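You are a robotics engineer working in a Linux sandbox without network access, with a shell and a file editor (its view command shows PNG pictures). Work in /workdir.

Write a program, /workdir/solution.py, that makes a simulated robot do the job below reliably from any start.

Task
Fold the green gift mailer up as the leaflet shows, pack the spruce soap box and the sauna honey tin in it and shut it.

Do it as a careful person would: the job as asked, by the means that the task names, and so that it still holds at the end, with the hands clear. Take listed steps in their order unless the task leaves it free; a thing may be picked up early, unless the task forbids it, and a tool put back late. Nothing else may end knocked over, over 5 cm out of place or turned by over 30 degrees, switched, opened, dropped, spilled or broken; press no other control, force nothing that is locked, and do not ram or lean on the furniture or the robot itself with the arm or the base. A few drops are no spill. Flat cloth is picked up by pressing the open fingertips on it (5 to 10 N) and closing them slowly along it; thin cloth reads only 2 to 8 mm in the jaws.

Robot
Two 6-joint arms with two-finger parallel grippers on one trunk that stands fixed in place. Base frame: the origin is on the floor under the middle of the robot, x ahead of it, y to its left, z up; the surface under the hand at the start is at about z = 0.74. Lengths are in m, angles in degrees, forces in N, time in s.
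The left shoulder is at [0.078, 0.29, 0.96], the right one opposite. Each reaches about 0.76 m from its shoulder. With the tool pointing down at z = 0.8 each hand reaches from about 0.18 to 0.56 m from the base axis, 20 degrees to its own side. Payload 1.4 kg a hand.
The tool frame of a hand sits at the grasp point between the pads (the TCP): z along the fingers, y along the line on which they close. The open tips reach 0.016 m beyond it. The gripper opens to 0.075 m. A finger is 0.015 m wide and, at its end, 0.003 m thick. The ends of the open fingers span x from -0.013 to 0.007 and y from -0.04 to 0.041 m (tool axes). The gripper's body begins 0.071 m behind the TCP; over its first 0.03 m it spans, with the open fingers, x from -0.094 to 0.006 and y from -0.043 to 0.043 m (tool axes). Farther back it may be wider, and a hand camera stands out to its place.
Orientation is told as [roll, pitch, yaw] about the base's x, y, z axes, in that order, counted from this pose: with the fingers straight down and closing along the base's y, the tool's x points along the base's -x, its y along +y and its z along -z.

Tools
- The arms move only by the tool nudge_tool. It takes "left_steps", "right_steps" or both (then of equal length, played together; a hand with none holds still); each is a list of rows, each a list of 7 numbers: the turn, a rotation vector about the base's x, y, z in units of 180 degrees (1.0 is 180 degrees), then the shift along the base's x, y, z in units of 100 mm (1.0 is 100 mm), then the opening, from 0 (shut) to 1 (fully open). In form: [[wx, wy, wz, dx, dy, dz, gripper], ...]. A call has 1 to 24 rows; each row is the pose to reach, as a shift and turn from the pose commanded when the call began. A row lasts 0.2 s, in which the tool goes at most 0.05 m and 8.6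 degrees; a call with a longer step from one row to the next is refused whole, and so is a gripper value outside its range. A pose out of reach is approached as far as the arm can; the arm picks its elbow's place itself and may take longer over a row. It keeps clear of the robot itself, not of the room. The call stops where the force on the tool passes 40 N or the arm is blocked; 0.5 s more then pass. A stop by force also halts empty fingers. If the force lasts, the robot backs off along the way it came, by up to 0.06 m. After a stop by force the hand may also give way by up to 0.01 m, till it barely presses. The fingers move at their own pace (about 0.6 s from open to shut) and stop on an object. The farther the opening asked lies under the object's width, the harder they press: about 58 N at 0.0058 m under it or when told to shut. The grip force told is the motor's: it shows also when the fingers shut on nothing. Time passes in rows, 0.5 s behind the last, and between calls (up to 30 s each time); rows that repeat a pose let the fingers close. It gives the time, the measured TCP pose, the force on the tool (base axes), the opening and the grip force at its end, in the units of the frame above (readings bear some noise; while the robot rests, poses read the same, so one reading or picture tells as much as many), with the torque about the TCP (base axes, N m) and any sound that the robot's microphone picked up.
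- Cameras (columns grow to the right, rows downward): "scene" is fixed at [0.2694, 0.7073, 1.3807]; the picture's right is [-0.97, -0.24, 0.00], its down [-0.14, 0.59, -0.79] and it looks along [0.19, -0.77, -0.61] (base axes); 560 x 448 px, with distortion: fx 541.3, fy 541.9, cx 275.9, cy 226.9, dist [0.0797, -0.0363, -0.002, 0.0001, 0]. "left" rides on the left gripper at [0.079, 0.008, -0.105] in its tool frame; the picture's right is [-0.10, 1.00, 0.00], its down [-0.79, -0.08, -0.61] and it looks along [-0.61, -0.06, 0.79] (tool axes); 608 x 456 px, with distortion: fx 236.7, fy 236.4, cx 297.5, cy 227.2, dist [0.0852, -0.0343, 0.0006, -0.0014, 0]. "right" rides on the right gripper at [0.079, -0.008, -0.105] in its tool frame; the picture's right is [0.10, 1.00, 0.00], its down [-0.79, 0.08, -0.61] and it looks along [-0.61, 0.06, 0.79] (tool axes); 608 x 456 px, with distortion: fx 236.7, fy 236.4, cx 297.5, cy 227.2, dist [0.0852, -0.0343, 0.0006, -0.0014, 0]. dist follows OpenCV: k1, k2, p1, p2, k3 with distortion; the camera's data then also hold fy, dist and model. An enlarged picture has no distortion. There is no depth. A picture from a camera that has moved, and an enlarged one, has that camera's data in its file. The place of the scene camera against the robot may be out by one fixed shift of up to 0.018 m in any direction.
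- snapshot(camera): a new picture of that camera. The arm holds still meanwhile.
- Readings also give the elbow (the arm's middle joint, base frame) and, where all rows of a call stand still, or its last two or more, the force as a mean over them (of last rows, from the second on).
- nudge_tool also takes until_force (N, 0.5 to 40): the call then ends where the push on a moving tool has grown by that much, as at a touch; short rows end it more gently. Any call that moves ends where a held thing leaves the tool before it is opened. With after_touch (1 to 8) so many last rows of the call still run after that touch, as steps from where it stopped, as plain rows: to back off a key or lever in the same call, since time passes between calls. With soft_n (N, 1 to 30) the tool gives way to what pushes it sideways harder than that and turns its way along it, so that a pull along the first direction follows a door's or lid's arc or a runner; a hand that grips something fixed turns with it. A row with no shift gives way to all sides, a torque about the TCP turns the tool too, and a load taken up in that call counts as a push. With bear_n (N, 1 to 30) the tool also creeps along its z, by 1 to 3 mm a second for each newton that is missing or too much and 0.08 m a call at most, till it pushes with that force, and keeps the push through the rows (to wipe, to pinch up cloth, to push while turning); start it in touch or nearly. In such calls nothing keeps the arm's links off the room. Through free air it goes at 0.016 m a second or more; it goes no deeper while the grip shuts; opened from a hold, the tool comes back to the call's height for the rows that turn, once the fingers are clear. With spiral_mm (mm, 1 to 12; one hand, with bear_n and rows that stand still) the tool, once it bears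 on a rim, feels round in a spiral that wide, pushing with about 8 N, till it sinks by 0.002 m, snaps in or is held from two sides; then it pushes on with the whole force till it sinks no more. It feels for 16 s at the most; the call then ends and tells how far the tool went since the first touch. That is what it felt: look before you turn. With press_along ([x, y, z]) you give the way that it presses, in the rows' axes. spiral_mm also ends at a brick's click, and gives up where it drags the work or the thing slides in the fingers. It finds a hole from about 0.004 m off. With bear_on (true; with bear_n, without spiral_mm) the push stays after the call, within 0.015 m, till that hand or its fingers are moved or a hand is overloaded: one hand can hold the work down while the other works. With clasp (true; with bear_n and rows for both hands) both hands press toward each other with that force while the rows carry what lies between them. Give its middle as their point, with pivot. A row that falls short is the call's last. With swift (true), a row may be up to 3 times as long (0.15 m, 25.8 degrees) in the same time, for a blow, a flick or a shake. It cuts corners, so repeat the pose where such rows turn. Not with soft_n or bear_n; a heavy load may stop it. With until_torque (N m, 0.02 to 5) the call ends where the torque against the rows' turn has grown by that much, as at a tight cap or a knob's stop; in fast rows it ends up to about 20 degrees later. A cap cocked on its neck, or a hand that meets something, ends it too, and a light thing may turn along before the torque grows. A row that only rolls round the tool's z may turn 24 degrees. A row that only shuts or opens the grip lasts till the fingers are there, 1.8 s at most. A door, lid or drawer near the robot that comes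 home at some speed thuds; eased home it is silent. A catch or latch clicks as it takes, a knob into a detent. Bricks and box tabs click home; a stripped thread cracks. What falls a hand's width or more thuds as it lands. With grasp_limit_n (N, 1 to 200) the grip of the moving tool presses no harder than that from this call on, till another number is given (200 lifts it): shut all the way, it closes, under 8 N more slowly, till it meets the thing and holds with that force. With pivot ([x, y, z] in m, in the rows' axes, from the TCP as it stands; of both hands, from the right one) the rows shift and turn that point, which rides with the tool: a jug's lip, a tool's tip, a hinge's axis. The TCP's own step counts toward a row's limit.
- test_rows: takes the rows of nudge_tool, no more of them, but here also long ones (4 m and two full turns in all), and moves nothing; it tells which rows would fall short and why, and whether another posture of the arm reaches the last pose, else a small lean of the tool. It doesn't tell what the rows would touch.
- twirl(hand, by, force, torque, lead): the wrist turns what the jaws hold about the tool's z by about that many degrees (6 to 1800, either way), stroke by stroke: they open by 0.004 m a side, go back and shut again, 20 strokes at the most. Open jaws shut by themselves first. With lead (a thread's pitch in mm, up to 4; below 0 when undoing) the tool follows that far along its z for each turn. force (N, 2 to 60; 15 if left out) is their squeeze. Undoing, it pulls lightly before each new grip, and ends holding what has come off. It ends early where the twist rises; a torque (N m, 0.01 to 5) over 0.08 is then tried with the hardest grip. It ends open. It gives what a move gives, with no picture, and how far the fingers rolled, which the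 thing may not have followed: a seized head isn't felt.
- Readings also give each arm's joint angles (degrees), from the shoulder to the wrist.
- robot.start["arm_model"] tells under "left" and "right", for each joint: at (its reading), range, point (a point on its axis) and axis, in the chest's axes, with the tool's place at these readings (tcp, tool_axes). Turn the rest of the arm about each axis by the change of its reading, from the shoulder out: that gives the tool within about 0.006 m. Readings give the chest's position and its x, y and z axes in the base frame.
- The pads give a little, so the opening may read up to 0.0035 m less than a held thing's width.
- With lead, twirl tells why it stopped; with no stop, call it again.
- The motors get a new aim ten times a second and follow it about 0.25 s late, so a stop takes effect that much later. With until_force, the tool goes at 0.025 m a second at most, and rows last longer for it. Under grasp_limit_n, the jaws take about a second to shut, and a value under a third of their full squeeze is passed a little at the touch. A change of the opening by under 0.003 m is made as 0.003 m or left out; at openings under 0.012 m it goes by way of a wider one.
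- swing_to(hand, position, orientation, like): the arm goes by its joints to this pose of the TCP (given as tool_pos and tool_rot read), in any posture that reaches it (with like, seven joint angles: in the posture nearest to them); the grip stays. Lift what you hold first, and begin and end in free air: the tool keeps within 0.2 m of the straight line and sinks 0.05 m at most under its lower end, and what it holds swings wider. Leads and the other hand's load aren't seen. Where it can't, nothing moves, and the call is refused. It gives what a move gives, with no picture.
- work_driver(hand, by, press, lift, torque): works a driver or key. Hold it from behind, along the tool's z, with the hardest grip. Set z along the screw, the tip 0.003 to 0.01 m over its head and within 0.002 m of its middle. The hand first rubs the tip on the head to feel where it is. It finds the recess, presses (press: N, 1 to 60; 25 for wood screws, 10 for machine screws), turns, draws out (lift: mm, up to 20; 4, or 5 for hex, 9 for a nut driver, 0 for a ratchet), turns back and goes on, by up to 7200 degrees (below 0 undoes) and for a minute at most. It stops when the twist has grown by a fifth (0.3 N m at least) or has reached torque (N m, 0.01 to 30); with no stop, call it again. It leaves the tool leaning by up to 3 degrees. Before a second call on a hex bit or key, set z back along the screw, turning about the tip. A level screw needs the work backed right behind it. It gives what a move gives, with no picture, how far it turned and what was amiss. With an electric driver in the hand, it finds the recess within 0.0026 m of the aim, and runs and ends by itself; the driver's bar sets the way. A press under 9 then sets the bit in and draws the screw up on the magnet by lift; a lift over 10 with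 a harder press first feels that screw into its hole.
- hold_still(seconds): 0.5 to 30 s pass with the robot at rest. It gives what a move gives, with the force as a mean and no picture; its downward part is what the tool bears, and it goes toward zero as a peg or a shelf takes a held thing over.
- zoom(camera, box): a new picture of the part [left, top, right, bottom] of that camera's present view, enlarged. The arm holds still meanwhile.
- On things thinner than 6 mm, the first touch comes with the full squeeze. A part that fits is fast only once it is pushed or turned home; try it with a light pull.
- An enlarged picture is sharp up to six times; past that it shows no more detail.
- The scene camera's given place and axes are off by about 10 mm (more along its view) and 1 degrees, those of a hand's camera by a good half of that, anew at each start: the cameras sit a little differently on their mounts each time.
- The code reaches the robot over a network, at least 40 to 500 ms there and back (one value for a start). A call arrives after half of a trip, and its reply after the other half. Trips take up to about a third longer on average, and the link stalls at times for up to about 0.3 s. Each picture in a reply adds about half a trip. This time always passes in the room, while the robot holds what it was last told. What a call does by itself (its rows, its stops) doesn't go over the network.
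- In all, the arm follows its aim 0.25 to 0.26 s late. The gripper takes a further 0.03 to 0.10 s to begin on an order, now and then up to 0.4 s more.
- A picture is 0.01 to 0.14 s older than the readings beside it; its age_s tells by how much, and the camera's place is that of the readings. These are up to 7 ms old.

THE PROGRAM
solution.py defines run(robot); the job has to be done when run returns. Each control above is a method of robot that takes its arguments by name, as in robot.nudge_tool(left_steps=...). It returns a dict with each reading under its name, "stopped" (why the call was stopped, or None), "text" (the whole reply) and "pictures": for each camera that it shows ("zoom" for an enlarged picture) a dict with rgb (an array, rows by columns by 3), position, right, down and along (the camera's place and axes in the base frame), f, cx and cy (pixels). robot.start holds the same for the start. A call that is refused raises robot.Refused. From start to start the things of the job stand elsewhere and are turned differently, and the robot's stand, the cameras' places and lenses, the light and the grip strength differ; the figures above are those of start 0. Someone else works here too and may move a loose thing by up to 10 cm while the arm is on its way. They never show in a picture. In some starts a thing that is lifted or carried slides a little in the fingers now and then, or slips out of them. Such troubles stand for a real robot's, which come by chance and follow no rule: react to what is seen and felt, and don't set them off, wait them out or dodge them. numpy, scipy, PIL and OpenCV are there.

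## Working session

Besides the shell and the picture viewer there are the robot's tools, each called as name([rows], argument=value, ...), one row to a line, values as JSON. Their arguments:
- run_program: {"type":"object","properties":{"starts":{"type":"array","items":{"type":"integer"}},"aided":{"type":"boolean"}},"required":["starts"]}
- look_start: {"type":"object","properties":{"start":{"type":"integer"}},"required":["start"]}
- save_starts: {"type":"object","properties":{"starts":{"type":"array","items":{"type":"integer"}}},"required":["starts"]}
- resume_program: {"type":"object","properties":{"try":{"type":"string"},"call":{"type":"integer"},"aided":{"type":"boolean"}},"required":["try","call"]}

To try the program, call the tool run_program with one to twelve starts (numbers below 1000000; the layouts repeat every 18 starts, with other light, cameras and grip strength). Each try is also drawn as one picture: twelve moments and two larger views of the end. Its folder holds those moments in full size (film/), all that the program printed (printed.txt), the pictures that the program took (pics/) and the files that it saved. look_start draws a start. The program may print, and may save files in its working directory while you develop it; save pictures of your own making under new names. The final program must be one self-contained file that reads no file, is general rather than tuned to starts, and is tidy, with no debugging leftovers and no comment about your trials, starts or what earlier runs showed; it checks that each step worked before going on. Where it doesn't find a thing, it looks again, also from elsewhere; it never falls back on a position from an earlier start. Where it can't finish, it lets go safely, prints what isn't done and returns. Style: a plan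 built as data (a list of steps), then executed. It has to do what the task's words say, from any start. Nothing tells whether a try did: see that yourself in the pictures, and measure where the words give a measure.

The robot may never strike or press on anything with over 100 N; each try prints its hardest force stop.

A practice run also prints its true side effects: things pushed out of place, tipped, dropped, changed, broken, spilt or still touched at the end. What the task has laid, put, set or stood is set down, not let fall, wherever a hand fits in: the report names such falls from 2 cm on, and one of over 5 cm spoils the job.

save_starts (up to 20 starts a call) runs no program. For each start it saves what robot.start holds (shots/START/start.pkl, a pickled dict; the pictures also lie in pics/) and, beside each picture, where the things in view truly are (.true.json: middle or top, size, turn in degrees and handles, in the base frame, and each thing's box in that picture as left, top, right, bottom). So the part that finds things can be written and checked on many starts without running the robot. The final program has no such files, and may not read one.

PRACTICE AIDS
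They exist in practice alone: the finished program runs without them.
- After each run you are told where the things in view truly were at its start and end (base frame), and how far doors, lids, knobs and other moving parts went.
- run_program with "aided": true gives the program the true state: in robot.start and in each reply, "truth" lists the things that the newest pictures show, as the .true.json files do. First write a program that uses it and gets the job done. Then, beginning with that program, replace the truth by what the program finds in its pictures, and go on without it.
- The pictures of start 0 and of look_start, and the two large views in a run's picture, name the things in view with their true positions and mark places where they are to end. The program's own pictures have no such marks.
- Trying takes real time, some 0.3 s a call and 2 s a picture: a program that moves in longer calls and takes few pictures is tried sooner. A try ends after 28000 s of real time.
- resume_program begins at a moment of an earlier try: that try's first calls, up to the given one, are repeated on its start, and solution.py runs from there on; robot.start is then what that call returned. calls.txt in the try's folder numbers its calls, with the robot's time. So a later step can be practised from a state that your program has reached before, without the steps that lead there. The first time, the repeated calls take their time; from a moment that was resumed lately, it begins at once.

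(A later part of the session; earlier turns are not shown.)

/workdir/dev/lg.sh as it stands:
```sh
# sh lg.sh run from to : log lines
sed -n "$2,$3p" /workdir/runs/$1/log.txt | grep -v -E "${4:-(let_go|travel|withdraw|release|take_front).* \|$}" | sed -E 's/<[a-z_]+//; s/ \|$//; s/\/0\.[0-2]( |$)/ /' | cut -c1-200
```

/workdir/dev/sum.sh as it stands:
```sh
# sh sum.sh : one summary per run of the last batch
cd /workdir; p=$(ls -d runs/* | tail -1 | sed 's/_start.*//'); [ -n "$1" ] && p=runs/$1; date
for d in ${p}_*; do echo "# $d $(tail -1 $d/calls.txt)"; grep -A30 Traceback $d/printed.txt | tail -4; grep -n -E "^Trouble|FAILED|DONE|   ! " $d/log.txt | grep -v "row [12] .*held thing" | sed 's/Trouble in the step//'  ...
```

run_program(starts=[62,63,64,65,66,67,68,69,70], aided=true)

```text
start 62: the program ran to its end; ended at 675 s after 455 calls; force stops 0; side effects: none; picture: runs/102_start62/film.png
truly, at the start (base frame, m): green gift mailer middle [0.216, -0.218, 0.741], turned -102.0 degrees; spruce soap box middle [0.29, 0.154, 0.753], turned -40.0 degrees; green gift mailer inside top [0.22, -0.219, 0.743], turned -102.0 degrees; sauna honey tin middle [0.355, 0.221, 0.753], turned -50.0 degrees; small order tray middle [0.321, 0.186, 0.745], turned -44.0 degrees; green gift mailer left inner wall middle [0.255, -0.036, 0.741], turned to 0.0 degrees (shut 90.0, open 0.0); green gift mailer left wall top middle [0.248, -0.069, 0.741], turned to 0.0 degrees (shut 90.0, open 0.0); green gift mailer left back ear middle [0.32, -0.129, 0.741], turned to 0.0 degrees (shut 90.0, open 0.0); green gift mailer back wall middle [0.299, -0.236, 0.741], turned to -0.0 degrees (shut 90.0, open 0.0); green gift mailer left outer wall middle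 [0.241, -0.102, 0.741], turned to -0.0 degrees (shut 90.0, open 0.0); green gift mailer left lid wing middle [0.401, -0.156, 0.741], turned to 0.0 degrees (shut 90.0, open 0.0); green gift mailer lid middle [0.38, -0.254, 0.741], turned to -0.0 degrees (shut 90.0, open 0.0); green gift mailer left front ear middle [0.158, -0.094, 0.741], turned to -0.0 degrees (shut 90.0, open 0.0); green gift mailer front wall middle [0.134, -0.2, 0.741], turned to 0.0 degrees (shut 90.0, open 0.0); green gift mailer right back ear middle [0.274, -0.342, 0.741], turned to 0.0 degrees (shut 90.0, open 0.0); green gift mailer right outer wall middle [0.191, -0.334, 0.741], turned to -0.0 degrees (shut 90.0, open 0.0)
truly, at the end (base frame, m): green gift mailer middle [0.404, -0.068, 0.741], turned -98.0 degrees; spruce soap box middle [0.411, -0.104, 0.752], turned -7.0 degrees; green gift mailer inside top [0.408, -0.069, 0.743], turned -98.0 degrees; sauna honey tin middle [0.409, -0.032, 0.752], turned -43.0 degrees; green gift mailer right wall top middle [0.393, -0.153, 0.802], turned to 92.2 degrees (shut 90.0, open 0.0); green gift mailer right outer wall middle [0.393, -0.156, 0.772], turned to 89.6 degrees (shut 90.0, open 0.0); green gift mailer right lid wing middle [0.395, -0.143, 0.778], turned to 94.4 degrees (shut 90.0, open 0.0); green gift mailer right inner wall middle [0.393, -0.149, 0.772], turned to 87.1 degrees (shut 90.0, open 0.0); green gift mailer lid middle [0.405, -0.069, 0.8], turned to 91.5 degrees (shut 90.0, open 0.0); green gift mailer left wall top middle [0.416, 0.016, 0.802], turned to 91.1 degrees (shut 90.0, open 0.0); small order tray middle [0.321, 0.186, 0.745], turned -44.0 degrees; green gift mailer tuck flap middle [0.354, -0.062, 0.771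], turned to 88.1 degrees (shut 90.0, open 0.0); green gift mailer front wall middle [0.351, -0.061, 0.772], turned to 89.3 degrees (shut 90.0, open 0.0); green gift mailer back wall middle [0.457, -0.076, 0.772], turned to 91.1 degrees (shut 90.0, open 0.0); green gift mailer left outer wall middle [0.416, 0.019, 0.772], turned to 89.6 degrees (shut 90.0, open 0.0); green gift mailer left inner wall middle [0.415, 0.012, 0.772], turned to 88.2 degrees (shut 90.0, open 0.0)
truly, parts that move: green gift mailer left inner wall turns from 90 (shut) to 0 (open) degrees: 0 at the start, 0 to 109.1 on the way, 88.2 at the end; green gift mailer left wall top turns from 90 (shut) to 0 (open) degrees: 0 at the start, -0.3 to 99.6 on the way, 91.1 at the end; green gift mailer left back ear turns from 90 (shut) to 0 (open) degrees: 0 at the start, -69.9 to 165 on the way, 90 at the end; green gift mailer back wall turns from 90 (shut) to 0 (open) degrees: -0 at the start, -0 to 161.8 on the way, 91.1 at the end; green gift mailer left outer wall turns from 90 (shut) to 0 (open) degrees: -0 at the start, -0.1 to 90.5 on the way, 89.6 at the end; green gift mailer left lid wing turns from 90 (shut) to 0 (open) degrees: 0 at the start, -1.6 to 172 on the way, 90.9 at the end; green gift mailer lid turns from 90 (shut) to 0 (open) degrees: -0 at the start, -12.1 to 91.5 on the way, 91.5 at the end; green gift mailer left front ear turns from 90 (shut) to 0 (open) degrees: -0 at the start, -62.4 to 169.1 on the way, 89.5 at the end

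start 63: the program ran to its end; ended at 587 s after 504 calls; force stops 1, the hardest at 45 N; side effects: none; picture: runs/102_start63/film.png
truly, at the start (base frame, m): green gift mailer middle [0.376, -0.231, 0.741], turned -76.0 degrees; spruce soap box middle [0.473, 0.122, 0.753], turned -99.0 degrees; green gift mailer inside top [0.38, -0.23, 0.743], turned -76.0 degrees; sauna honey tin middle [0.563, 0.101, 0.753], turned -109.0 degrees; green gift mailer front wall middle [0.294, -0.251, 0.741], turned to 0.0 degrees (shut 90.0, open 0.0); green gift mailer left front ear middle [0.269, -0.145, 0.741], turned to -0.0 degrees (shut 90.0, open 0.0); green gift mailer left outer wall middle [0.348, -0.115, 0.741], turned to -0.0 degrees (shut 90.0, open 0.0); green gift mailer right front ear middle [0.321, -0.356, 0.741], turned to -0.0 degrees (shut 90.0, open 0.0); green gift mailer back wall middle [0.458, -0.211, 0.741], turned to -0.0 degrees (shut 90.0, open 0.0); green gift mailer right outer wall middle [0.404, -0.346, 0.741], turned to -0.0 degrees (shut 90.0, open 0.0); green gift mailer left wall top middle [0.34, -0.082, 0.741], turned to 0.0 degrees (shut 90.0, open 0.0); green gift mailer left back ear middle [0.431, -0.106, 0.741], turned to 0.0 degrees (shut 90.0, open 0.0); green gift mailer right wall top middle [0.412, -0.379, 0.741], turned to 0.0 degrees (shut 90.0, open 0.0); green gift mailer left inner wall middle [0.332, -0.05, 0.741], turned to 0.0 degrees (shut 90.0, open 0.0); green gift mailer right back ear middle [0.482, -0.317, 0.741], turned to 0.0 degrees (shut 90.0, open 0.0); water jug middle [0.535, 0.62, 0.912], turned -70.0 degrees
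truly, at the end (base frame, m): green gift mailer middle [0.394, -0.068, 0.741], turned -100.0 degrees; spruce soap box middle [0.399, -0.103, 0.752], turned -12.0 degrees; green gift mailer inside top [0.398, -0.069, 0.743], turned -100.0 degrees; sauna honey tin middle [0.404, -0.032, 0.752], turned -99.0 degrees; green gift mailer right wall top middle [0.379, -0.152, 0.803], turned to 85.4 degrees (shut 90.0, open 0.0); green gift mailer right outer wall middle [0.378, -0.155, 0.772], turned to 89.6 degrees (shut 90.0, open 0.0); green gift mailer right lid wing middle [0.381, -0.144, 0.778], turned to 91.0 degrees (shut 90.0, open 0.0); green gift mailer right inner wall middle [0.379, -0.149, 0.773], turned to 94.2 degrees (shut 90.0, open 0.0); green gift mailer left wall top middle [0.409, 0.015, 0.803], turned to 89.3 degrees (shut 90.0, open 0.0); green gift mailer lid middle [0.395, -0.068, 0.8], turned to 91.5 degrees (shut 90.0, open 0.0); green gift mailer left outer wall middle [0.41, 0.019, 0.772], turned to 89.5 degrees (shut 90.0, open 0.0); small order tray middle [0.517, 0.112, 0.745], turned -103.0 degrees; green gift mailer left inner wall middle [0.409, 0.012, 0.773], turned to 90.1 degrees (shut 90.0, open 0.0); green gift mailer left lid wing middle [0.409, 0.007, 0.778], turned to 89.8 degrees (shut 90.0, open 0.0); green gift mailer tuck flap middle [0.344, -0.059, 0.771], turned to 88.1 degrees (shut 90.0, open 0.0); green gift mailer front wall middle [0.341, -0.059, 0.772], turned to 89.4 degrees (shut 90.0, open 0.0)
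truly, parts that move: green gift mailer front wall turns from 90 (shut) to 0 (open) degrees: 0 at the start, 0 to 157.3 on the way, 89.4 at the end; green gift mailer left front ear turns from 90 (shut) to 0 (open) degrees: -0 at the start, -51 to 165.8 on the way, 89.5 at the end; green gift mailer left outer wall turns from 90 (shut) to 0 (open) degrees: -0 at the start, -0.1 to 90.4 on the way, 89.5 at the end; green gift mailer right front ear turns from 90 (shut) to 0 (open) degrees: -0 at the start, -51 to 165.7 on the way, 89.5 at the end; green gift mailer back wall turns from 90 (shut) to 0 (open) degrees: -0 at the start, -0 to 163 on the way, 91 at the end; green gift mailer right outer wall turns from 90 (shut) to 0 (open) degrees: -0 at the start, -0 to 90.5 on the way, 89.6 at the end; green gift mailer left wall top turns from 90 (shut) to 0 (open) degrees: 0 at the start, -0.7 to 99.5 on the way, 89.3 at the end; green gift mailer left back ear turns from 90 (shut) to 0 (open) degrees: 0 at the start, -75.4 to 166.7 on the way, 90 at the end

start 64: the program ran to its end; ended at 631 s after 479 calls; force stops 0; side effects: none; picture: runs/102_start64/film.png
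truly, at the start (base frame, m): green gift mailer middle [0.305, -0.172, 0.741], turned -117.0 degrees; spruce soap box middle [0.327, 0.246, 0.753], turned -125.0 degrees; green gift mailer inside top [0.308, -0.174, 0.743], turned -117.0 degrees; sauna honey tin middle [0.4, 0.188, 0.753], turned -135.0 degrees; small order tray middle [0.362, 0.218, 0.745], turned -129.0 degrees; green gift mailer left outer wall middle [0.358, -0.065, 0.741], turned to -0.0 degrees (shut 90.0, open 0.0); green gift mailer front wall middle [0.229, -0.134, 0.741], turned to 0.0 degrees (shut 90.0, open 0.0); green gift mailer left front ear middle [0.279, -0.037, 0.741], turned to -0.0 degrees (shut 90.0, open 0.0); green gift mailer left inner wall middle [0.388, -0.005, 0.741], turned to 0.0 degrees (shut 90.0, open 0.0); green gift mailer left wall top middle [0.373, -0.035, 0.741], turned to 0.0 degrees (shut 90.0, open 0.0); green gift mailer back wall middle [0.38, -0.21, 0.741], turned to -0.0 degrees (shut 90.0, open 0.0); green gift mailer left back ear middle [0.427, -0.112, 0.741], turned to 0.0 degrees (shut 90.0, open 0.0); green gift mailer right outer wall middle [0.251, -0.278, 0.741], turned to -0.0 degrees (shut 90.0, open 0.0); green gift mailer right front ear middle [0.182, -0.232, 0.741], turned to -0.0 degrees (shut 90.0, open 0.0); green gift mailer right back ear middle [0.33, -0.306, 0.741], turned to 0.0 degrees (shut 90.0, open 0.0); green gift mailer lid middle [0.454, -0.247, 0.741], turned to -0.0 degrees (shut 90.0, open 0.0)
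truly, at the end (base frame, m): green gift mailer middle [0.403, -0.071, 0.741], turned -97.0 degrees; spruce soap box middle [0.406, -0.106, 0.752], turned 171.0 degrees; green gift mailer inside top [0.407, -0.071, 0.743], turned -97.0 degrees; sauna honey tin middle [0.412, -0.038, 0.752], turned -125.0 degrees; green gift mailer right wall top middle [0.392, -0.155, 0.803], turned to 83.9 degrees (shut 90.0, open 0.0); green gift mailer right outer wall middle [0.392, -0.159, 0.772], turned to 89.6 degrees (shut 90.0, open 0.0); green gift mailer right lid wing middle [0.395, -0.147, 0.778], turned to 92.4 degrees (shut 90.0, open 0.0); green gift mailer right inner wall middle [0.393, -0.152, 0.773], turned to 95.4 degrees (shut 90.0, open 0.0); small order tray middle [0.362, 0.218, 0.745], turned -129.0 degrees; green gift mailer left wall top middle [0.414, 0.014, 0.803], turned to 85.6 degrees (shut 90.0, open 0.0); green gift mailer lid middle [0.404, -0.071, 0.8], turned to 91.5 degrees (shut 90.0, open 0.0); green gift mailer left outer wall middle [0.415, 0.017, 0.772], turned to 89.6 degrees (shut 90.0, open 0.0); green gift mailer left inner wall middle [0.414, 0.01, 0.773], turned to 93.7 degrees (shut 90.0, open 0.0); green gift mailer left lid wing middle [0.414, 0.004, 0.778], turned to 93.3 degrees (shut 90.0, open 0.0); green gift mailer tuck flap middle [0.352, -0.064, 0.771], turned to 88.1 degrees (shut 90.0, open 0.0); green gift mailer front wall middle [0.349, -0.064, 0.772], turned to 89.3 degrees (shut 90.0, open 0.0)
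truly, parts that move: green gift mailer left outer wall turns from 90 (shut) to 0 (open) degrees: -0 at the start, -0.1 to 90.5 on the way, 89.6 at the end; green gift mailer front wall turns from 90 (shut) to 0 (open) degrees: 0 at the start, 0 to 151.7 on the way, 89.3 at the end; green gift mailer left front ear turns from 90 (shut) to 0 (open) degrees: -0 at the start, -33.2 to 167.3 on the way, 89.5 at the end; green gift mailer left inner wall turns from 90 (shut) to 0 (open) degrees: 0 at the start, 0 to 112.3 on the way, 93.7 at the end; green gift mailer left wall top turns from 90 (shut) to 0 (open) degrees: 0 at the start, -0.3 to 90.7 on the way, 85.6 at the end; green gift mailer back wall turns from 90 (shut) to 0 (open) degrees: -0 at the start, -0 to 156.2 on the way, 91 at the end; green gift mailer left back ear turns from 90 (shut) to 0 (open) degrees: 0 at the start, -49.3 to 153.3 on the way, 89.5 at the end; green gift mailer right outer wall turns from 90 (shut) to 0 (open) degrees: -0 at the start, -0 to 90.4 on the way, 89.6 at the end

start 65: the program ran to its end; ended at 540 s after 443 calls; force stops 0; side effects: none; picture: runs/102_start65/film.png
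truly, at the start (base frame, m): green gift mailer middle [0.372, -0.132, 0.741], turned -99.0 degrees; spruce soap box middle [0.311, 0.17, 0.753], turned -54.0 degrees; green gift mailer inside top [0.376, -0.132, 0.743], turned -99.0 degrees; sauna honey tin middle [0.39, 0.219, 0.753], turned -64.0 degrees; water jug middle [0.435, 0.72, 0.912], turned -70.0 degrees; green gift mailer front wall middle [0.289, -0.118, 0.741], turned to 0.0 degrees (shut 90.0, open 0.0); green gift mailer left front ear middle [0.308, -0.011, 0.741], turned to -0.0 degrees (shut 90.0, open 0.0); green gift mailer right front ear middle [0.272, -0.225, 0.741], turned to -0.0 degrees (shut 90.0, open 0.0); green gift mailer left outer wall middle [0.391, -0.014, 0.741], turned to -0.0 degrees (shut 90.0, open 0.0); green gift mailer left wall top middle [0.397, 0.019, 0.741], turned to 0.0 degrees (shut 90.0, open 0.0); green gift mailer right outer wall middle [0.352, -0.249, 0.741], turned to -0.0 degrees (shut 90.0, open 0.0); green gift mailer left inner wall middle [0.402, 0.052, 0.741], turned to 0.0 degrees (shut 90.0, open 0.0); green gift mailer back wall middle [0.455, -0.146, 0.741], turned to -0.0 degrees (shut 90.0, open 0.0); green gift mailer right wall top middle [0.346, -0.282, 0.741], turned to 0.0 degrees (shut 90.0, open 0.0); green gift mailer left back ear middle [0.472, -0.038, 0.741], turned to 0.0 degrees (shut 90.0, open 0.0); green gift mailer right inner wall middle [0.341, -0.315, 0.741], turned to 0.0 degrees (shut 90.0, open 0.0)
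truly, at the end (base frame, m): green gift mailer middle [0.393, -0.077, 0.741], turned -98.0 degrees; spruce soap box middle [0.4, -0.112, 0.752], turned -8.0 degrees; green gift mailer inside top [0.397, -0.077, 0.743], turned -98.0 degrees; sauna honey tin middle [0.397, -0.041, 0.752], turned -59.0 degrees; green gift mailer right wall top middle [0.38, -0.161, 0.802], turned to 91.9 degrees (shut 90.0, open 0.0); green gift mailer right outer wall middle [0.38, -0.164, 0.772], turned to 89.6 degrees (shut 90.0, open 0.0); green gift mailer right lid wing middle [0.383, -0.152, 0.778], turned to 93.4 degrees (shut 90.0, open 0.0); green gift mailer right inner wall middle [0.381, -0.157, 0.772], turned to 87.4 degrees (shut 90.0, open 0.0); small order tray middle [0.349, 0.193, 0.745], turned -58.0 degrees; green gift mailer left wall top middle [0.405, 0.008, 0.803], turned to 89.4 degrees (shut 90.0, open 0.0); green gift mailer lid middle [0.393, -0.077, 0.8], turned to 91.5 degrees (shut 90.0, open 0.0); green gift mailer left outer wall middle [0.406, 0.011, 0.772], turned to 89.5 degrees (shut 90.0, open 0.0); green gift mailer left inner wall middle [0.405, 0.004, 0.773], turned to 90.0 degrees (shut 90.0, open 0.0); green gift mailer left lid wing middle [0.405, 0.0, 0.778], turned to 89.9 degrees (shut 90.0, open 0.0); green gift mailer tuck flap middle [0.342, -0.069, 0.771], turned to 88.1 degrees (shut 90.0, open 0.0); green gift mailer front wall middle [0.339, -0.069, 0.772], turned to 89.4 degrees (shut 90.0, open 0.0)
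truly, parts that move: green gift mailer front wall turns from 90 (shut) to 0 (open) degrees: 0 at the start, 0 to 159.1 on the way, 89.4 at the end; green gift mailer left front ear turns from 90 (shut) to 0 (open) degrees: -0 at the start, -57.1 to 168.3 on the way, 89.5 at the end; green gift mailer right front ear turns from 90 (shut) to 0 (open) degrees: -0 at the start, -57.1 to 165.8 on the way, 89.5 at the end; green gift mailer left outer wall turns from 90 (shut) to 0 (open) degrees: -0 at the start, -0 to 90.5 on the way, 89.5 at the end; green gift mailer left wall top turns from 90 (shut) to 0 (open) degrees: 0 at the start, -0.3 to 97.8 on the way, 89.4 at the end; green gift mailer right outer wall turns from 90 (shut) to 0 (open) degrees: -0 at the start, -0 to 90.5 on the way, 89.6 at the end; green gift mailer left inner wall turns from 90 (shut) to 0 (open) degrees: 0 at the start, 0 to 110.9 on the way, 90 at the end; green gift mailer back wall turns from 90 (shut) to 0 (open) degrees: -0 at the start, -0 to 161.8 on the way, 91 at the end

start 66: the program ran to its end; ended at 643 s after 455 calls; force stops 0; side effects: none; picture: runs/102_start66/film.png
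truly, at the start (base frame, m): green gift mailer middle [0.388, -0.031, 0.741], turned -112.0 degrees; spruce soap box middle [0.525, 0.338, 0.753], turned -114.0 degrees; green gift mailer inside top [0.392, -0.033, 0.743], turned -112.0 degrees; sauna honey tin middle [0.607, 0.294, 0.753], turned -124.0 degrees; green gift mailer right front ear middle [0.27, -0.101, 0.741], turned to -0.0 degrees (shut 90.0, open 0.0); green gift mailer front wall middle [0.31, 0.0, 0.741], turned to 0.0 degrees (shut 90.0, open 0.0); green gift mailer right outer wall middle [0.343, -0.142, 0.741], turned to -0.0 degrees (shut 90.0, open 0.0); green gift mailer right wall top middle [0.33, -0.173, 0.741], turned to 0.0 degrees (shut 90.0, open 0.0); green gift mailer right inner wall middle [0.318, -0.204, 0.741], turned to 0.0 degrees (shut 90.0, open 0.0); green gift mailer left front ear middle [0.352, 0.101, 0.741], turned to -0.0 degrees (shut 90.0, open 0.0); green gift mailer right back ear middle [0.424, -0.163, 0.741], turned to 0.0 degrees (shut 90.0, open 0.0); green gift mailer back wall middle [0.466, -0.063, 0.741], turned to -0.0 degrees (shut 90.0, open 0.0); green gift mailer left outer wall middle [0.433, 0.079, 0.741], turned to -0.0 degrees (shut 90.0, open 0.0); green gift mailer left wall top middle [0.445, 0.11, 0.741], turned to 0.0 degrees (shut 90.0, open 0.0); green gift mailer left back ear middle [0.506, 0.038, 0.741], turned to 0.0 degrees (shut 90.0, open 0.0); green gift mailer left inner wall middle [0.458, 0.141, 0.741], turned to 0.0 degrees (shut 90.0, open 0.0)
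truly, at the end (base frame, m): green gift mailer middle [0.401, -0.064, 0.741], turned -101.0 degrees; spruce soap box middle [0.406, -0.102, 0.752], turned 169.0 degrees; green gift mailer inside top [0.405, -0.064, 0.743], turned -101.0 degrees; sauna honey tin middle [0.409, -0.031, 0.752], turned -134.0 degrees; green gift mailer right wall top middle [0.385, -0.147, 0.803], turned to 85.2 degrees (shut 90.0, open 0.0); green gift mailer right outer wall middle [0.384, -0.151, 0.772], turned to 89.6 degrees (shut 90.0, open 0.0); green gift mailer right lid wing middle [0.388, -0.138, 0.778], turned to 93.1 degrees (shut 90.0, open 0.0); green gift mailer right inner wall middle [0.386, -0.144, 0.773], turned to 94.5 degrees (shut 90.0, open 0.0); green gift mailer left wall top middle [0.417, 0.02, 0.802], turned to 90.9 degrees (shut 90.0, open 0.0); green gift mailer lid middle [0.401, -0.064, 0.8], turned to 91.5 degrees (shut 90.0, open 0.0); green gift mailer left outer wall middle [0.417, 0.023, 0.772], turned to 89.5 degrees (shut 90.0, open 0.0); green gift mailer left inner wall middle [0.416, 0.016, 0.772], turned to 88.4 degrees (shut 90.0, open 0.0); green gift mailer left lid wing middle [0.416, 0.01, 0.778], turned to 93.1 degrees (shut 90.0, open 0.0); green gift mailer tuck flap middle [0.35, -0.054, 0.771], turned to 88.1 degrees (shut 90.0, open 0.0); green gift mailer front wall middle [0.347, -0.054, 0.772], turned to 89.4 degrees (shut 90.0, open 0.0); green gift mailer back wall middle [0.453, -0.074, 0.772], turned to 91.0 degrees (shut 90.0, open 0.0)
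truly, parts that move: green gift mailer right front ear turns from 90 (shut) to 0 (open) degrees: -0 at the start, -63.5 to 167 on the way, 89.5 at the end; green gift mailer front wall turns from 90 (shut) to 0 (open) degrees: 0 at the start, 0 to 160.5 on the way, 89.4 at the end; green gift mailer right outer wall turns from 90 (shut) to 0 (open) degrees: -0 at the start, -0 to 90.4 on the way, 89.6 at the end; green gift mailer right wall top turns from 90 (shut) to 0 (open) degrees: 0 at the start, -0.2 to 99.4 on the way, 85.2 at the end; green gift mailer right inner wall turns from 90 (shut) to 0 (open) degrees: 0 at the start, 0 to 111.7 on the way, 94.5 at the end; green gift mailer left front ear turns from 90 (shut) to 0 (open) degrees: -0 at the start, -63.5 to 166.2 on the way, 90 at the end; green gift mailer right back ear turns from 90 (shut) to 0 (open) degrees: 0 at the start, -56.5 to 166.6 on the way, 89.5 at the end; green gift mailer back wall turns from 90 (shut) to 0 (open) degrees: -0 at the start, -0 to 158.2 on the way, 91 at the end

start 67: the program ran to its end; ended at 600 s after 449 calls; force stops 0; side effects: none; picture: runs/102_start67/film.png
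truly, at the start (base frame, m): green gift mailer middle [0.351, -0.133, 0.741], turned -106.0 degrees; spruce soap box middle [0.27, 0.183, 0.753], turned -91.0 degrees; green gift mailer inside top [0.355, -0.134, 0.743], turned -106.0 degrees; sauna honey tin middle [0.363, 0.175, 0.753], turned -101.0 degrees; green gift mailer front wall middle [0.27, -0.11, 0.741], turned to 0.0 degrees (shut 90.0, open 0.0); green gift mailer right front ear middle [0.241, -0.215, 0.741], turned to -0.0 degrees (shut 90.0, open 0.0); green gift mailer right outer wall middle [0.318, -0.247, 0.741], turned to -0.0 degrees (shut 90.0, open 0.0); green gift mailer right wall top middle [0.309, -0.28, 0.741], turned to 0.0 degrees (shut 90.0, open 0.0); green gift mailer back wall middle [0.432, -0.156, 0.741], turned to -0.0 degrees (shut 90.0, open 0.0); green gift mailer right back ear middle [0.401, -0.26, 0.741], turned to 0.0 degrees (shut 90.0, open 0.0); water jug middle [0.435, 0.67, 0.912], turned -70.0 degrees; green gift mailer left front ear middle [0.3, -0.006, 0.741], turned to -0.0 degrees (shut 90.0, open 0.0); green gift mailer right inner wall middle [0.3, -0.312, 0.741], turned to 0.0 degrees (shut 90.0, open 0.0); green gift mailer left outer wall middle [0.383, -0.018, 0.741], turned to -0.0 degrees (shut 90.0, open 0.0); green gift mailer left wall top middle [0.392, 0.014, 0.741], turned to 0.0 degrees (shut 90.0, open 0.0); green gift mailer left back ear middle [0.46, -0.051, 0.741], turned to 0.0 degrees (shut 90.0, open 0.0)
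truly, at the end (base frame, m): green gift mailer middle [0.389, -0.063, 0.741], turned -99.0 degrees; spruce soap box middle [0.395, -0.1, 0.752], turned -10.0 degrees; green gift mailer inside top [0.393, -0.064, 0.743], turned -99.0 degrees; sauna honey tin middle [0.399, -0.029, 0.752], turned -89.0 degrees; green gift mailer right wall top middle [0.375, -0.147, 0.802], turned to 92.8 degrees (shut 90.0, open 0.0); green gift mailer right outer wall middle [0.375, -0.151, 0.772], turned to 89.6 degrees (shut 90.0, open 0.0); green gift mailer right lid wing middle [0.378, -0.138, 0.778], turned to 92.8 degrees (shut 90.0, open 0.0); green gift mailer right inner wall middle [0.376, -0.143, 0.772], turned to 86.5 degrees (shut 90.0, open 0.0); green gift mailer left wall top middle [0.403, 0.021, 0.802], turned to 92.9 degrees (shut 90.0, open 0.0); small order tray middle [0.315, 0.179, 0.745], turned -95.0 degrees; green gift mailer lid middle [0.389, -0.063, 0.8], turned to 91.5 degrees (shut 90.0, open 0.0); green gift mailer left outer wall middle [0.403, 0.024, 0.772], turned to 89.6 degrees (shut 90.0, open 0.0); green gift mailer left inner wall middle [0.402, 0.017, 0.772], turned to 86.4 degrees (shut 90.0, open 0.0); green gift mailer tuck flap middle [0.338, -0.055, 0.771], turned to 88.1 degrees (shut 90.0, open 0.0); green gift mailer left lid wing middle [0.402, 0.012, 0.778], turned to 92.3 degrees (shut 90.0, open 0.0); green gift mailer front wall middle [0.335, -0.054, 0.772], turned to 89.4 degrees (shut 90.0, open 0.0)
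truly, parts that move: green gift mailer front wall turns from 90 (shut) to 0 (open) degrees: 0 at the start, 0 to 162.1 on the way, 89.4 at the end; green gift mailer right front ear turns from 90 (shut) to 0 (open) degrees: -0 at the start, -67 to 167.6 on the way, 89.5 at the end; green gift mailer right outer wall turns from 90 (shut) to 0 (open) degrees: -0 at the start, -0 to 90.5 on the way, 89.6 at the end; green gift mailer right wall top turns from 90 (shut) to 0 (open) degrees: 0 at the start, -0.2 to 99.6 on the way, 92.8 at the end; green gift mailer back wall turns from 90 (shut) to 0 (open) degrees: -0 at the start, -0 to 158.2 on the way, 91 at the end; green gift mailer right back ear turns from 90 (shut) to 0 (open) degrees: 0 at the start, -55.9 to 160.9 on the way, 89.5 at the end; green gift mailer left front ear turns from 90 (shut) to 0 (open) degrees: -0 at the start, -67 to 167.4 on the way, 89.5 at the end; green gift mailer right inner wall turns from 90 (shut) to 0 (open) degrees: 0 at the start, 0 to 111.6 on the way, 86.5 at the end

start 68: the program ran to its end; ended at 644 s after 479 calls; force stops 0; side effects: none; picture: runs/102_start68/film.png
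truly, at the start (base frame, m): green gift mailer middle [0.301, -0.071, 0.741], turned -77.0 degrees; spruce soap box middle [0.384, 0.279, 0.753], turned -129.0 degrees; green gift mailer inside top [0.305, -0.07, 0.743], turned -77.0 degrees; sauna honey tin middle [0.452, 0.215, 0.753], turned -139.0 degrees; green gift mailer back wall middle [0.383, -0.053, 0.741], turned to -0.0 degrees (shut 90.0, open 0.0); green gift mailer right outer wall middle [0.327, -0.187, 0.741], turned to -0.0 degrees (shut 90.0, open 0.0); green gift mailer front wall middle [0.219, -0.09, 0.741], turned to -0.0 degrees (shut 90.0, open 0.0); green gift mailer right back ear middle [0.406, -0.159, 0.741], turned to 0.0 degrees (shut 90.0, open 0.0); green gift mailer right front ear middle [0.244, -0.196, 0.741], turned to -0.0 degrees (shut 90.0, open 0.0); green gift mailer right wall top middle [0.335, -0.22, 0.741], turned to 0.0 degrees (shut 90.0, open 0.0); water jug middle [0.485, 0.72, 0.912], turned -70.0 degrees; green gift mailer left outer wall middle [0.275, 0.045, 0.741], turned to -0.0 degrees (shut 90.0, open 0.0); green gift mailer right inner wall middle [0.342, -0.253, 0.741], turned to 0.0 degrees (shut 90.0, open 0.0); green gift mailer left back ear middle [0.358, 0.053, 0.741], turned to 0.0 degrees (shut 90.0, open 0.0); green gift mailer lid middle [0.464, -0.034, 0.741], turned to -0.0 degrees (shut 90.0, open 0.0); green gift mailer left front ear middle [0.196, 0.016, 0.741], turned to -0.0 degrees (shut 90.0, open 0.0)
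truly, at the end (base frame, m): green gift mailer middle [0.396, -0.071, 0.741], turned -100.0 degrees; spruce soap box middle [0.399, -0.109, 0.752], turned 170.0 degrees; green gift mailer inside top [0.4, -0.072, 0.743], turned -100.0 degrees; sauna honey tin middle [0.402, -0.038, 0.752], turned -137.0 degrees; green gift mailer right wall top middle [0.382, -0.155, 0.802], turned to 91.4 degrees (shut 90.0, open 0.0); green gift mailer right outer wall middle [0.381, -0.159, 0.772], turned to 89.6 degrees (shut 90.0, open 0.0); green gift mailer right lid wing middle [0.384, -0.146, 0.778], turned to 93.1 degrees (shut 90.0, open 0.0); green gift mailer right inner wall middle [0.382, -0.152, 0.772], turned to 87.9 degrees (shut 90.0, open 0.0); green gift mailer right front ear middle [0.351, -0.15, 0.771], turned to 89.5 degrees (shut 90.0, open 0.0); green gift mailer left wall top middle [0.41, 0.013, 0.803], turned to 88.5 degrees (shut 90.0, open 0.0); green gift mailer lid middle [0.396, -0.071, 0.8], turned to 91.5 degrees (shut 90.0, open 0.0); small order tray middle [0.417, 0.248, 0.745], turned -133.0 degrees; green gift mailer left outer wall middle [0.41, 0.016, 0.772], turned to 89.5 degrees (shut 90.0, open 0.0); green gift mailer left inner wall middle [0.409, 0.009, 0.773], turned to 90.8 degrees (shut 90.0, open 0.0); green gift mailer left lid wing middle [0.409, 0.003, 0.778], turned to 93.4 degrees (shut 90.0, open 0.0); green gift mailer tuck flap middle [0.345, -0.063, 0.771], turned to 88.1 degrees (shut 90.0, open 0.0)
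truly, parts that move: green gift mailer back wall turns from 90 (shut) to 0 (open) degrees: -0 at the start, -0 to 158.8 on the way, 91.1 at the end; green gift mailer right outer wall turns from 90 (shut) to 0 (open) degrees: -0 at the start, -0 to 90.5 on the way, 89.6 at the end; green gift mailer front wall turns from 90 (shut) to 0 (open) degrees: -0 at the start, -0 to 157.8 on the way, 89.3 at the end; green gift mailer right back ear turns from 90 (shut) to 0 (open) degrees: 0 at the start, -58.6 to 169.6 on the way, 89.5 at the end; green gift mailer right front ear turns from 90 (shut) to 0 (open) degrees: -0 at the start, -54.2 to 164.9 on the way, 89.5 at the end; green gift mailer right wall top turns from 90 (shut) to 0 (open) degrees: 0 at the start, -0.3 to 99.2 on the way, 91.4 at the end; green gift mailer left outer wall turns from 90 (shut) to 0 (open) degrees: -0 at the start, -0.1 to 90.5 on the way, 89.5 at the end; green gift mailer right inner wall turns from 90 (shut) to 0 (open) degrees: 0 at the start, 0 to 112 on the way, 87.9 at the end

start 69: the program ran to its end; ended at 554 s after 429 calls; force stops 0; side effects: none; picture: runs/102_start69/film.png
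truly, at the start (base frame, m): green gift mailer middle [0.429, -0.152, 0.741], turned -126.0 degrees; spruce soap box middle [0.507, 0.226, 0.753], turned 101.0 degrees; green gift mailer inside top [0.432, -0.154, 0.743], turned -126.0 degrees; sauna honey tin middle [0.415, 0.214, 0.753], turned 91.0 degrees; water jug middle [0.485, 0.72, 0.912], turned -70.0 degrees; green gift mailer right front ear middle [0.298, -0.192, 0.741], turned to -0.0 degrees (shut 90.0, open 0.0); green gift mailer front wall middle [0.36, -0.103, 0.741], turned to 0.0 degrees (shut 90.0, open 0.0); green gift mailer right outer wall middle [0.36, -0.248, 0.741], turned to -0.0 degrees (shut 90.0, open 0.0); green gift mailer right wall top middle [0.34, -0.276, 0.741], turned to 0.0 degrees (shut 90.0, open 0.0); green gift mailer right inner wall middle [0.321, -0.303, 0.741], turned to 0.0 degrees (shut 90.0, open 0.0); green gift mailer right back ear middle [0.433, -0.288, 0.741], turned to 0.0 degrees (shut 90.0, open 0.0); green gift mailer left front ear middle [0.424, -0.015, 0.741], turned to -0.0 degrees (shut 90.0, open 0.0); green gift mailer back wall middle [0.498, -0.201, 0.741], turned to -0.0 degrees (shut 90.0, open 0.0); green gift mailer left outer wall middle [0.498, -0.055, 0.741], turned to -0.0 degrees (shut 90.0, open 0.0); green gift mailer left wall top middle [0.518, -0.027, 0.741], turned to 0.0 degrees (shut 90.0, open 0.0); green gift mailer left back ear middle [0.56, -0.111, 0.741], turned to 0.0 degrees (shut 90.0, open 0.0)
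truly, at the end (base frame, m): green gift mailer middle [0.381, -0.057, 0.741], turned -97.0 degrees; spruce soap box middle [0.389, -0.088, 0.752], turned 174.0 degrees; green gift mailer inside top [0.385, -0.057, 0.743], turned -97.0 degrees; sauna honey tin middle [0.388, -0.018, 0.752], turned 95.0 degrees; green gift mailer right wall top middle [0.371, -0.141, 0.803], turned to 86.0 degrees (shut 90.0, open 0.0); green gift mailer right outer wall middle [0.371, -0.145, 0.772], turned to 89.6 degrees (shut 90.0, open 0.0); green gift mailer right lid wing middle [0.373, -0.133, 0.778], turned to 90.4 degrees (shut 90.0, open 0.0); green gift mailer right inner wall middle [0.371, -0.138, 0.773], turned to 93.3 degrees (shut 90.0, open 0.0); green gift mailer left wall top middle [0.391, 0.028, 0.803], turned to 85.1 degrees (shut 90.0, open 0.0); small order tray middle [0.462, 0.22, 0.745], turned 97.0 degrees; green gift mailer lid middle [0.382, -0.057, 0.8], turned to 91.5 degrees (shut 90.0, open 0.0); green gift mailer left outer wall middle [0.392, 0.031, 0.772], turned to 89.6 degrees (shut 90.0, open 0.0); green gift mailer left inner wall middle [0.391, 0.024, 0.773], turned to 94.2 degrees (shut 90.0, open 0.0); green gift mailer left lid wing middle [0.391, 0.02, 0.778], turned to 90.3 degrees (shut 90.0, open 0.0); green gift mailer tuck flap middle [0.33, -0.051, 0.771], turned to 88.1 degrees (shut 90.0, open 0.0); green gift mailer front wall middle [0.327, -0.05, 0.772], turned to 89.4 degrees (shut 90.0, open 0.0)
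truly, parts that move: green gift mailer right front ear turns from 90 (shut) to 0 (open) degrees: -0 at the start, -65.3 to 163 on the way, 89.5 at the end; green gift mailer front wall turns from 90 (shut) to 0 (open) degrees: 0 at the start, 0 to 161.7 on the way, 89.4 at the end; green gift mailer right outer wall turns from 90 (shut) to 0 (open) degrees: -0 at the start, -0 to 90.4 on the way, 89.6 at the end; green gift mailer right wall top turns from 90 (shut) to 0 (open) degrees: 0 at the start, -0.3 to 99.4 on the way, 86 at the end; green gift mailer right inner wall turns from 90 (shut) to 0 (open) degrees: 0 at the start, -0.1 to 108.1 on the way, 93.3 at the end; green gift mailer right back ear turns from 90 (shut) to 0 (open) degrees: 0 at the start, -45.7 to 165.5 on the way, 89.5 at the end; green gift mailer left front ear turns from 90 (shut) to 0 (open) degrees: -0 at the start, -65.3 to 163.9 on the way, 90 at the end; green gift mailer back wall turns from 90 (shut) to 0 (open) degrees: -0 at the start, -0 to 155.5 on the way, 91 at the end

start 70: the program ran to its end; ended at 779 s after 516 calls; force stops 0; side effects: none; picture: runs/102_start70/film.png
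truly, at the start (base frame, m): green gift mailer middle [0.284, -0.105, 0.741], turned -79.0 degrees; spruce soap box middle [0.294, 0.262, 0.753], turned -99.0 degrees; green gift mailer inside top [0.287, -0.104, 0.743], turned -79.0 degrees; sauna honey tin middle [0.385, 0.24, 0.753], turned -109.0 degrees; green gift mailer back wall middle [0.367, -0.089, 0.741], turned to -0.0 degrees (shut 90.0, open 0.0); green gift mailer right back ear middle [0.386, -0.196, 0.741], turned to 0.0 degrees (shut 90.0, open 0.0); green gift mailer right outer wall middle [0.306, -0.222, 0.741], turned to -0.0 degrees (shut 90.0, open 0.0); green gift mailer left back ear middle [0.344, 0.018, 0.741], turned to 0.0 degrees (shut 90.0, open 0.0); green gift mailer lid middle [0.448, -0.073, 0.741], turned to -0.0 degrees (shut 90.0, open 0.0); green gift mailer front wall middle [0.201, -0.121, 0.741], turned to 0.0 degrees (shut 90.0, open 0.0); green gift mailer left outer wall middle [0.261, 0.012, 0.741], turned to -0.0 degrees (shut 90.0, open 0.0); green gift mailer right wall top middle [0.313, -0.255, 0.741], turned to 0.0 degrees (shut 90.0, open 0.0); green gift mailer right lid wing middle [0.467, -0.17, 0.741], turned to 0.0 degrees (shut 90.0, open 0.0); green gift mailer right front ear middle [0.223, -0.228, 0.741], turned to -0.0 degrees (shut 90.0, open 0.0); green gift mailer left lid wing middle [0.429, 0.025, 0.741], turned to 0.0 degrees (shut 90.0, open 0.0); green gift mailer left wall top middle [0.254, 0.045, 0.741], turned to 0.0 degrees (shut 90.0, open 0.0)
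truly, at the end (base frame, m): green gift mailer middle [0.422, -0.057, 0.741], turned -97.0 degrees; spruce soap box middle [0.429, -0.095, 0.752], turned -6.0 degrees; green gift mailer inside top [0.426, -0.058, 0.743], turned -97.0 degrees; sauna honey tin middle [0.429, -0.023, 0.752], turned -107.0 degrees; green gift mailer right wall top middle [0.412, -0.142, 0.803], turned to 83.7 degrees (shut 90.0, open 0.0); green gift mailer right outer wall middle [0.412, -0.145, 0.772], turned to 89.6 degrees (shut 90.0, open 0.0); green gift mailer right lid wing middle [0.415, -0.134, 0.778], turned to 91.1 degrees (shut 90.0, open 0.0); green gift mailer right inner wall middle [0.413, -0.138, 0.773], turned to 95.6 degrees (shut 90.0, open 0.0); green gift mailer right front ear middle [0.382, -0.138, 0.771], turned to 89.5 degrees (shut 90.0, open 0.0); green gift mailer left wall top middle [0.432, 0.027, 0.802], turned to 93.5 degrees (shut 90.0, open 0.0); green gift mailer lid middle [0.423, -0.057, 0.8], turned to 91.5 degrees (shut 90.0, open 0.0); small order tray middle [0.338, 0.251, 0.745], turned -103.0 degrees; green gift mailer left outer wall middle [0.432, 0.031, 0.772], turned to 89.6 degrees (shut 90.0, open 0.0); green gift mailer left front ear middle [0.402, 0.031, 0.771], turned to 89.5 degrees (shut 90.0, open 0.0); green gift mailer left inner wall middle [0.432, 0.023, 0.772], turned to 85.8 degrees (shut 90.0, open 0.0); green gift mailer tuck flap middle [0.371, -0.051, 0.771], turned to 88.1 degrees (shut 90.0, open 0.0)
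truly, parts that move: green gift mailer back wall turns from 90 (shut) to 0 (open) degrees: -0 at the start, -0 to 154.8 on the way, 91.1 at the end; green gift mailer right back ear turns from 90 (shut) to 0 (open) degrees: 0 at the start, -45.6 to 172 on the way, 89.5 at the end; green gift mailer right outer wall turns from 90 (shut) to 0 (open) degrees: -0 at the start, -0 to 90.5 on the way, 89.6 at the end; green gift mailer left back ear turns from 90 (shut) to 0 (open) degrees: 0 at the start, -45.6 to 165.5 on the way, 90 at the end; green gift mailer lid turns from 90 (shut) to 0 (open) degrees: -0 at the start, -17.9 to 91.5 on the way, 91.5 at the end; green gift mailer front wall turns from 90 (shut) to 0 (open) degrees: 0 at the start, 0 to 162.1 on the way, 89.4 at the end; green gift mailer left outer wall turns from 90 (shut) to 0 (open) degrees: -0 at the start, -0.1 to 90.5 on the way, 89.6 at the end; green gift mailer right wall top turns from 90 (shut) to 0 (open) degrees: 0 at the start, -0.3 to 99.4 on the way, 83.7 at the end
```

```bash
cd /workdir/dev; sh sum.sh
```

```text
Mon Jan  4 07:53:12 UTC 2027
# runs/102_start62 455 674.8 s zoom
435:DONE
 B=91 F=90 lbe=90 lfe=90 li=88 lo=90 lt=92 lw=91 L=91 rbe=90 rfe=88 ri=87 ro=90 rt=93 rw=95 T=88 403,-69,0,-8,0
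# runs/102_start63 504 586.5 s zoom
271:   ! stopped in row 1 (right hand): the force on the tool passed its limit at 45 N (the readings are from after the stop); the commande []
273: "roll the right side over its ears": the right arm did not get through its move.
335:   ! stopped in row 6 (left hand): the held thing left the tool; the commanded pose is now the measured one []
337: "pack the spruce soap box": the spruce soap box has left the jaws.
483:DONE
 B=91 F=90 lbe=90 lfe=90 li=91 lo=90 lt=89 lw=90 L=90 rbe=89 rfe=89 ri=95 ro=90 rt=86 rw=92 T=90 394,-68,0,-10,0
# runs/102_start64 479 631.0 s zoom
384: "fold the left wing of the lid": the left wing has not come round to the lid.
456:DONE
 B=91 F=89 lbe=90 lfe=91 li=94 lo=90 lt=86 lw=94 L=92 rbe=90 rfe=89 ri=96 ro=90 rt=84 rw=93 T=88 404,-71,0,-8,0
# runs/102_start65 443 539.7 s zoom
424:DONE
 B=91 F=90 lbe=89 lfe=89 li=90 lo=90 lt=90 lw=90 L=90 rbe=90 rfe=90 ri=88 ro=90 rt=92 rw=94 T=88 393,-77,0,-8,0
# runs/102_start66 455 642.5 s zoom
435:DONE
 B=91 F=89 lbe=89 lfe=90 li=88 lo=90 lt=90 lw=94 L=92 rbe=89 rfe=89 ri=95 ro=89 rt=86 rw=94 T=88 401,-64,0,-11,0
# runs/102_start67 449 600.2 s zoom
429:DONE
 B=90 F=90 lbe=89 lfe=89 li=86 lo=90 lt=94 lw=93 L=90 rbe=90 rfe=88 ri=86 ro=90 rt=94 rw=93 T=90 389,-63,0,-9,0
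# runs/102_start68 479 643.9 s zoom
455:DONE
 B=91 F=91 lbe=89 lfe=90 li=91 lo=90 lt=90 lw=94 L=92 rbe=90 rfe=90 ri=88 ro=90 rt=93 rw=94 T=88 396,-71,0,-10,0
# runs/102_start69 429 553.6 s zoom
414:DONE
 B=89 F=90 lbe=90 lfe=90 li=94 lo=90 lt=86 lw=90 L=90 rbe=90 rfe=90 ri=94 ro=90 rt=86 rw=91 T=89 379,-58,0,-6,0
# runs/102_start70 516 778.5 s zoom
481:DONE
 B=91 F=90 lbe=90 lfe=90 li=86 lo=90 lt=94 lw=92 L=91 rbe=90 rfe=90 ri=97 ro=89 rt=83 rw=92 T=88 423,-57,0,-7,0
```

```bash
cd /workdir/dev; grep -h "room" ../runs/102_*/log.txt | awk '{printf "%s/%s ",$2,$4}'; echo; grep -c draw_clear ../runs/102_*/log.txt | tr '\n' ' ' | sed 's,../runs/102_start,,g; s,/log.txt,,g'; echo; sh lg.sh 102_start63 258 282 zzz | cut -c1-140; echo; sh lg.sh 102_start63 334 350 | cut -c1-140; echo; sh lg.sh 102_start64 372 385 | cut -c1-140
```

```text
23/13 20/15 22/34 23/32 19/52 24/20 19/36 22/14 25/34 24/52 21/57 26/24 20/26 24/38 22/48 21/43 22/43 21/9 21/31 
62:0 63:0 64:0 65:0 66:0 67:0 68:0 69:0 70:0 
279 stand_outer r -19,-152,9 e-4,1,1 F1,-2,-2 g0/41.6 | ri=30 ro=11 rt=21
280 stand_outer r -17,-140,27 e-2,1,3 F2,-3,-3 g0/41.6 | ri=18 ro=31 rt=13
281 stand_outer r -17,-94,54 e-2,-3,0 F0,-2,-2 g0/41.4 | rbe=90 rfe=90 ri=14 ro=90 rt=8
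282 roll_over r -28,-92,56 e0,1,2 F4,-5,-3 g0/41.8
283 roll_over r -29,-102,63 e-1,-7,-3 F4,0,-3 g15 | ro=83
284 roll_over r -31,-92,72 e-3,-1,-1 F0,-2,1 g26 | ro=90
285 roll_over r -31,-87,72 e-3,1,2 F-1,-6,7 g26 | ri=20 rt=22
286 roll_over r -30,-83,68 e-2,2,2 F-2,-6,8 g26/1.0 | rt=49
287 roll_over r -29,-81,65 e-1,2,2 F-1,-4,7 g26/1.0 | rt=72
288 roll_over r -28,-75,64 e0,4,3 F-1,1,2 g34/1.2 | ri=23 rt=76
289 roll_over r -28,-75,58 e0,1,1 F0,-1,5 g34/0.3 | rt=93
290 roll_over r -27,-68,54 e1,0,1 F-2,-2,3 g34/0.7 | rt=96
291 roll_over r -27,-63,48 e1,-1,2 F-1,-3,6 g34/1.1 | ri=26 rt=99
   ! stopped in row 1 (right hand): the force on the tool passed its limit at 45 N (the readings are from after the stop); the commande []
292 roll_over r -25,-71,39 e-3,-5,3 F0,0,-3 g27/2.3 | ri=51
Trouble in the step "roll the right side over its ears": the right arm did not get through its move.
294 let_go r -19,-81,36 e-1,3,1 F-2,0,0 g35/0.5 | ri=42 rt=96
295 withdraw r -48,-116,109 e3,4,-1 F-2,1,-1 g35 | rbe=87 rfe=86 ri=26 ro=51 rt=54
296 release l -66,39,23 e-6,7,-9 F2,-1,-2 g40 | M(394,-102,0,-10,0)
297 withdraw l -65,95,94 e4,3,-4 F2,-1,-1 g40 
299 travel r -23,-175,136 e-3,5,1 F-3,1,0 g70 
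300 travel r -22,-184,134 e-2,-4,-1 F-2,-1,0 g70 
301 travel l -51,75,92 e4,3,-3 F-3,1,0 g43 
302 travel l -60,74,78 e-5,2,-2 F0,1,2 g43 
303  look l 0.83 d0,0,-2 W393,-105,-10 B=87/88

354 pick l 41,245,7 e-2,2,-2 F-5,1,0 g50/12.7
   ! stopped in row 6 (left hand): the held thing left the tool; the commanded pose is now the measured one []
355 pack l 14,221,46 e48,97,-51 F3,1,-1 g26 
Trouble in the step "pack the spruce soap box": the spruce soap box has left the jaws.
364  find spruce 477,122,78 472,124,-101 rough 476,122
  room 23 ease 32
365 pick l 41,251,37 e-2,4,0 F0,0,2 g74 
366  find spruce 478,121,78 472,124,-101 rough 477,122
367 pick l 44,249,16 e1,3,1 F0,0,2 g74 
368 pick l 45,250,10 e1,3,1 F0,0,2 g74 
369 pick l 45,249,9 e1,3,0 F-5,0,1 g50/13.6

391  look l 0.95 d3,-2,3 W372,-76,-9 L=-1/-1
393 fold_wing l 67,117,102 e-13,3,-5 F5,0,-1 g14 
394 fold_wing l 29,112,103 e-13,0,-4 F6,1,-1 g28 | B=91 lw=31
395 push_on l 27,102,114 e-11,-3,0 F1,2,-2 g43 | lw=42
396 push_on l 21,91,115 e-11,-2,3 F-4,3,1 g56 | lw=62 L=5
397 push_on l 17,77,109 e-13,-3,2 F0,2,2 g56 | lw=90 L=2
398 fold_wing l 35,56,105 e-4,4,-2 F-4,3,2 g56/1.0 | B=89 lw=132 L=-3
399 fold_wing l 44,50,100 e-9,3,-7 F5,-2,0 g34/22.5
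400 fold_wing l 44,50,100 e-9,3,-7 F0,0,0 g34/35.2
401 fold_wing l 21,100,103 e-7,4,-4 F-4,0,1 g56 | lw=75
Trouble in the step "fold the left wing of the lid": the left wing has not come round to the lid.
```

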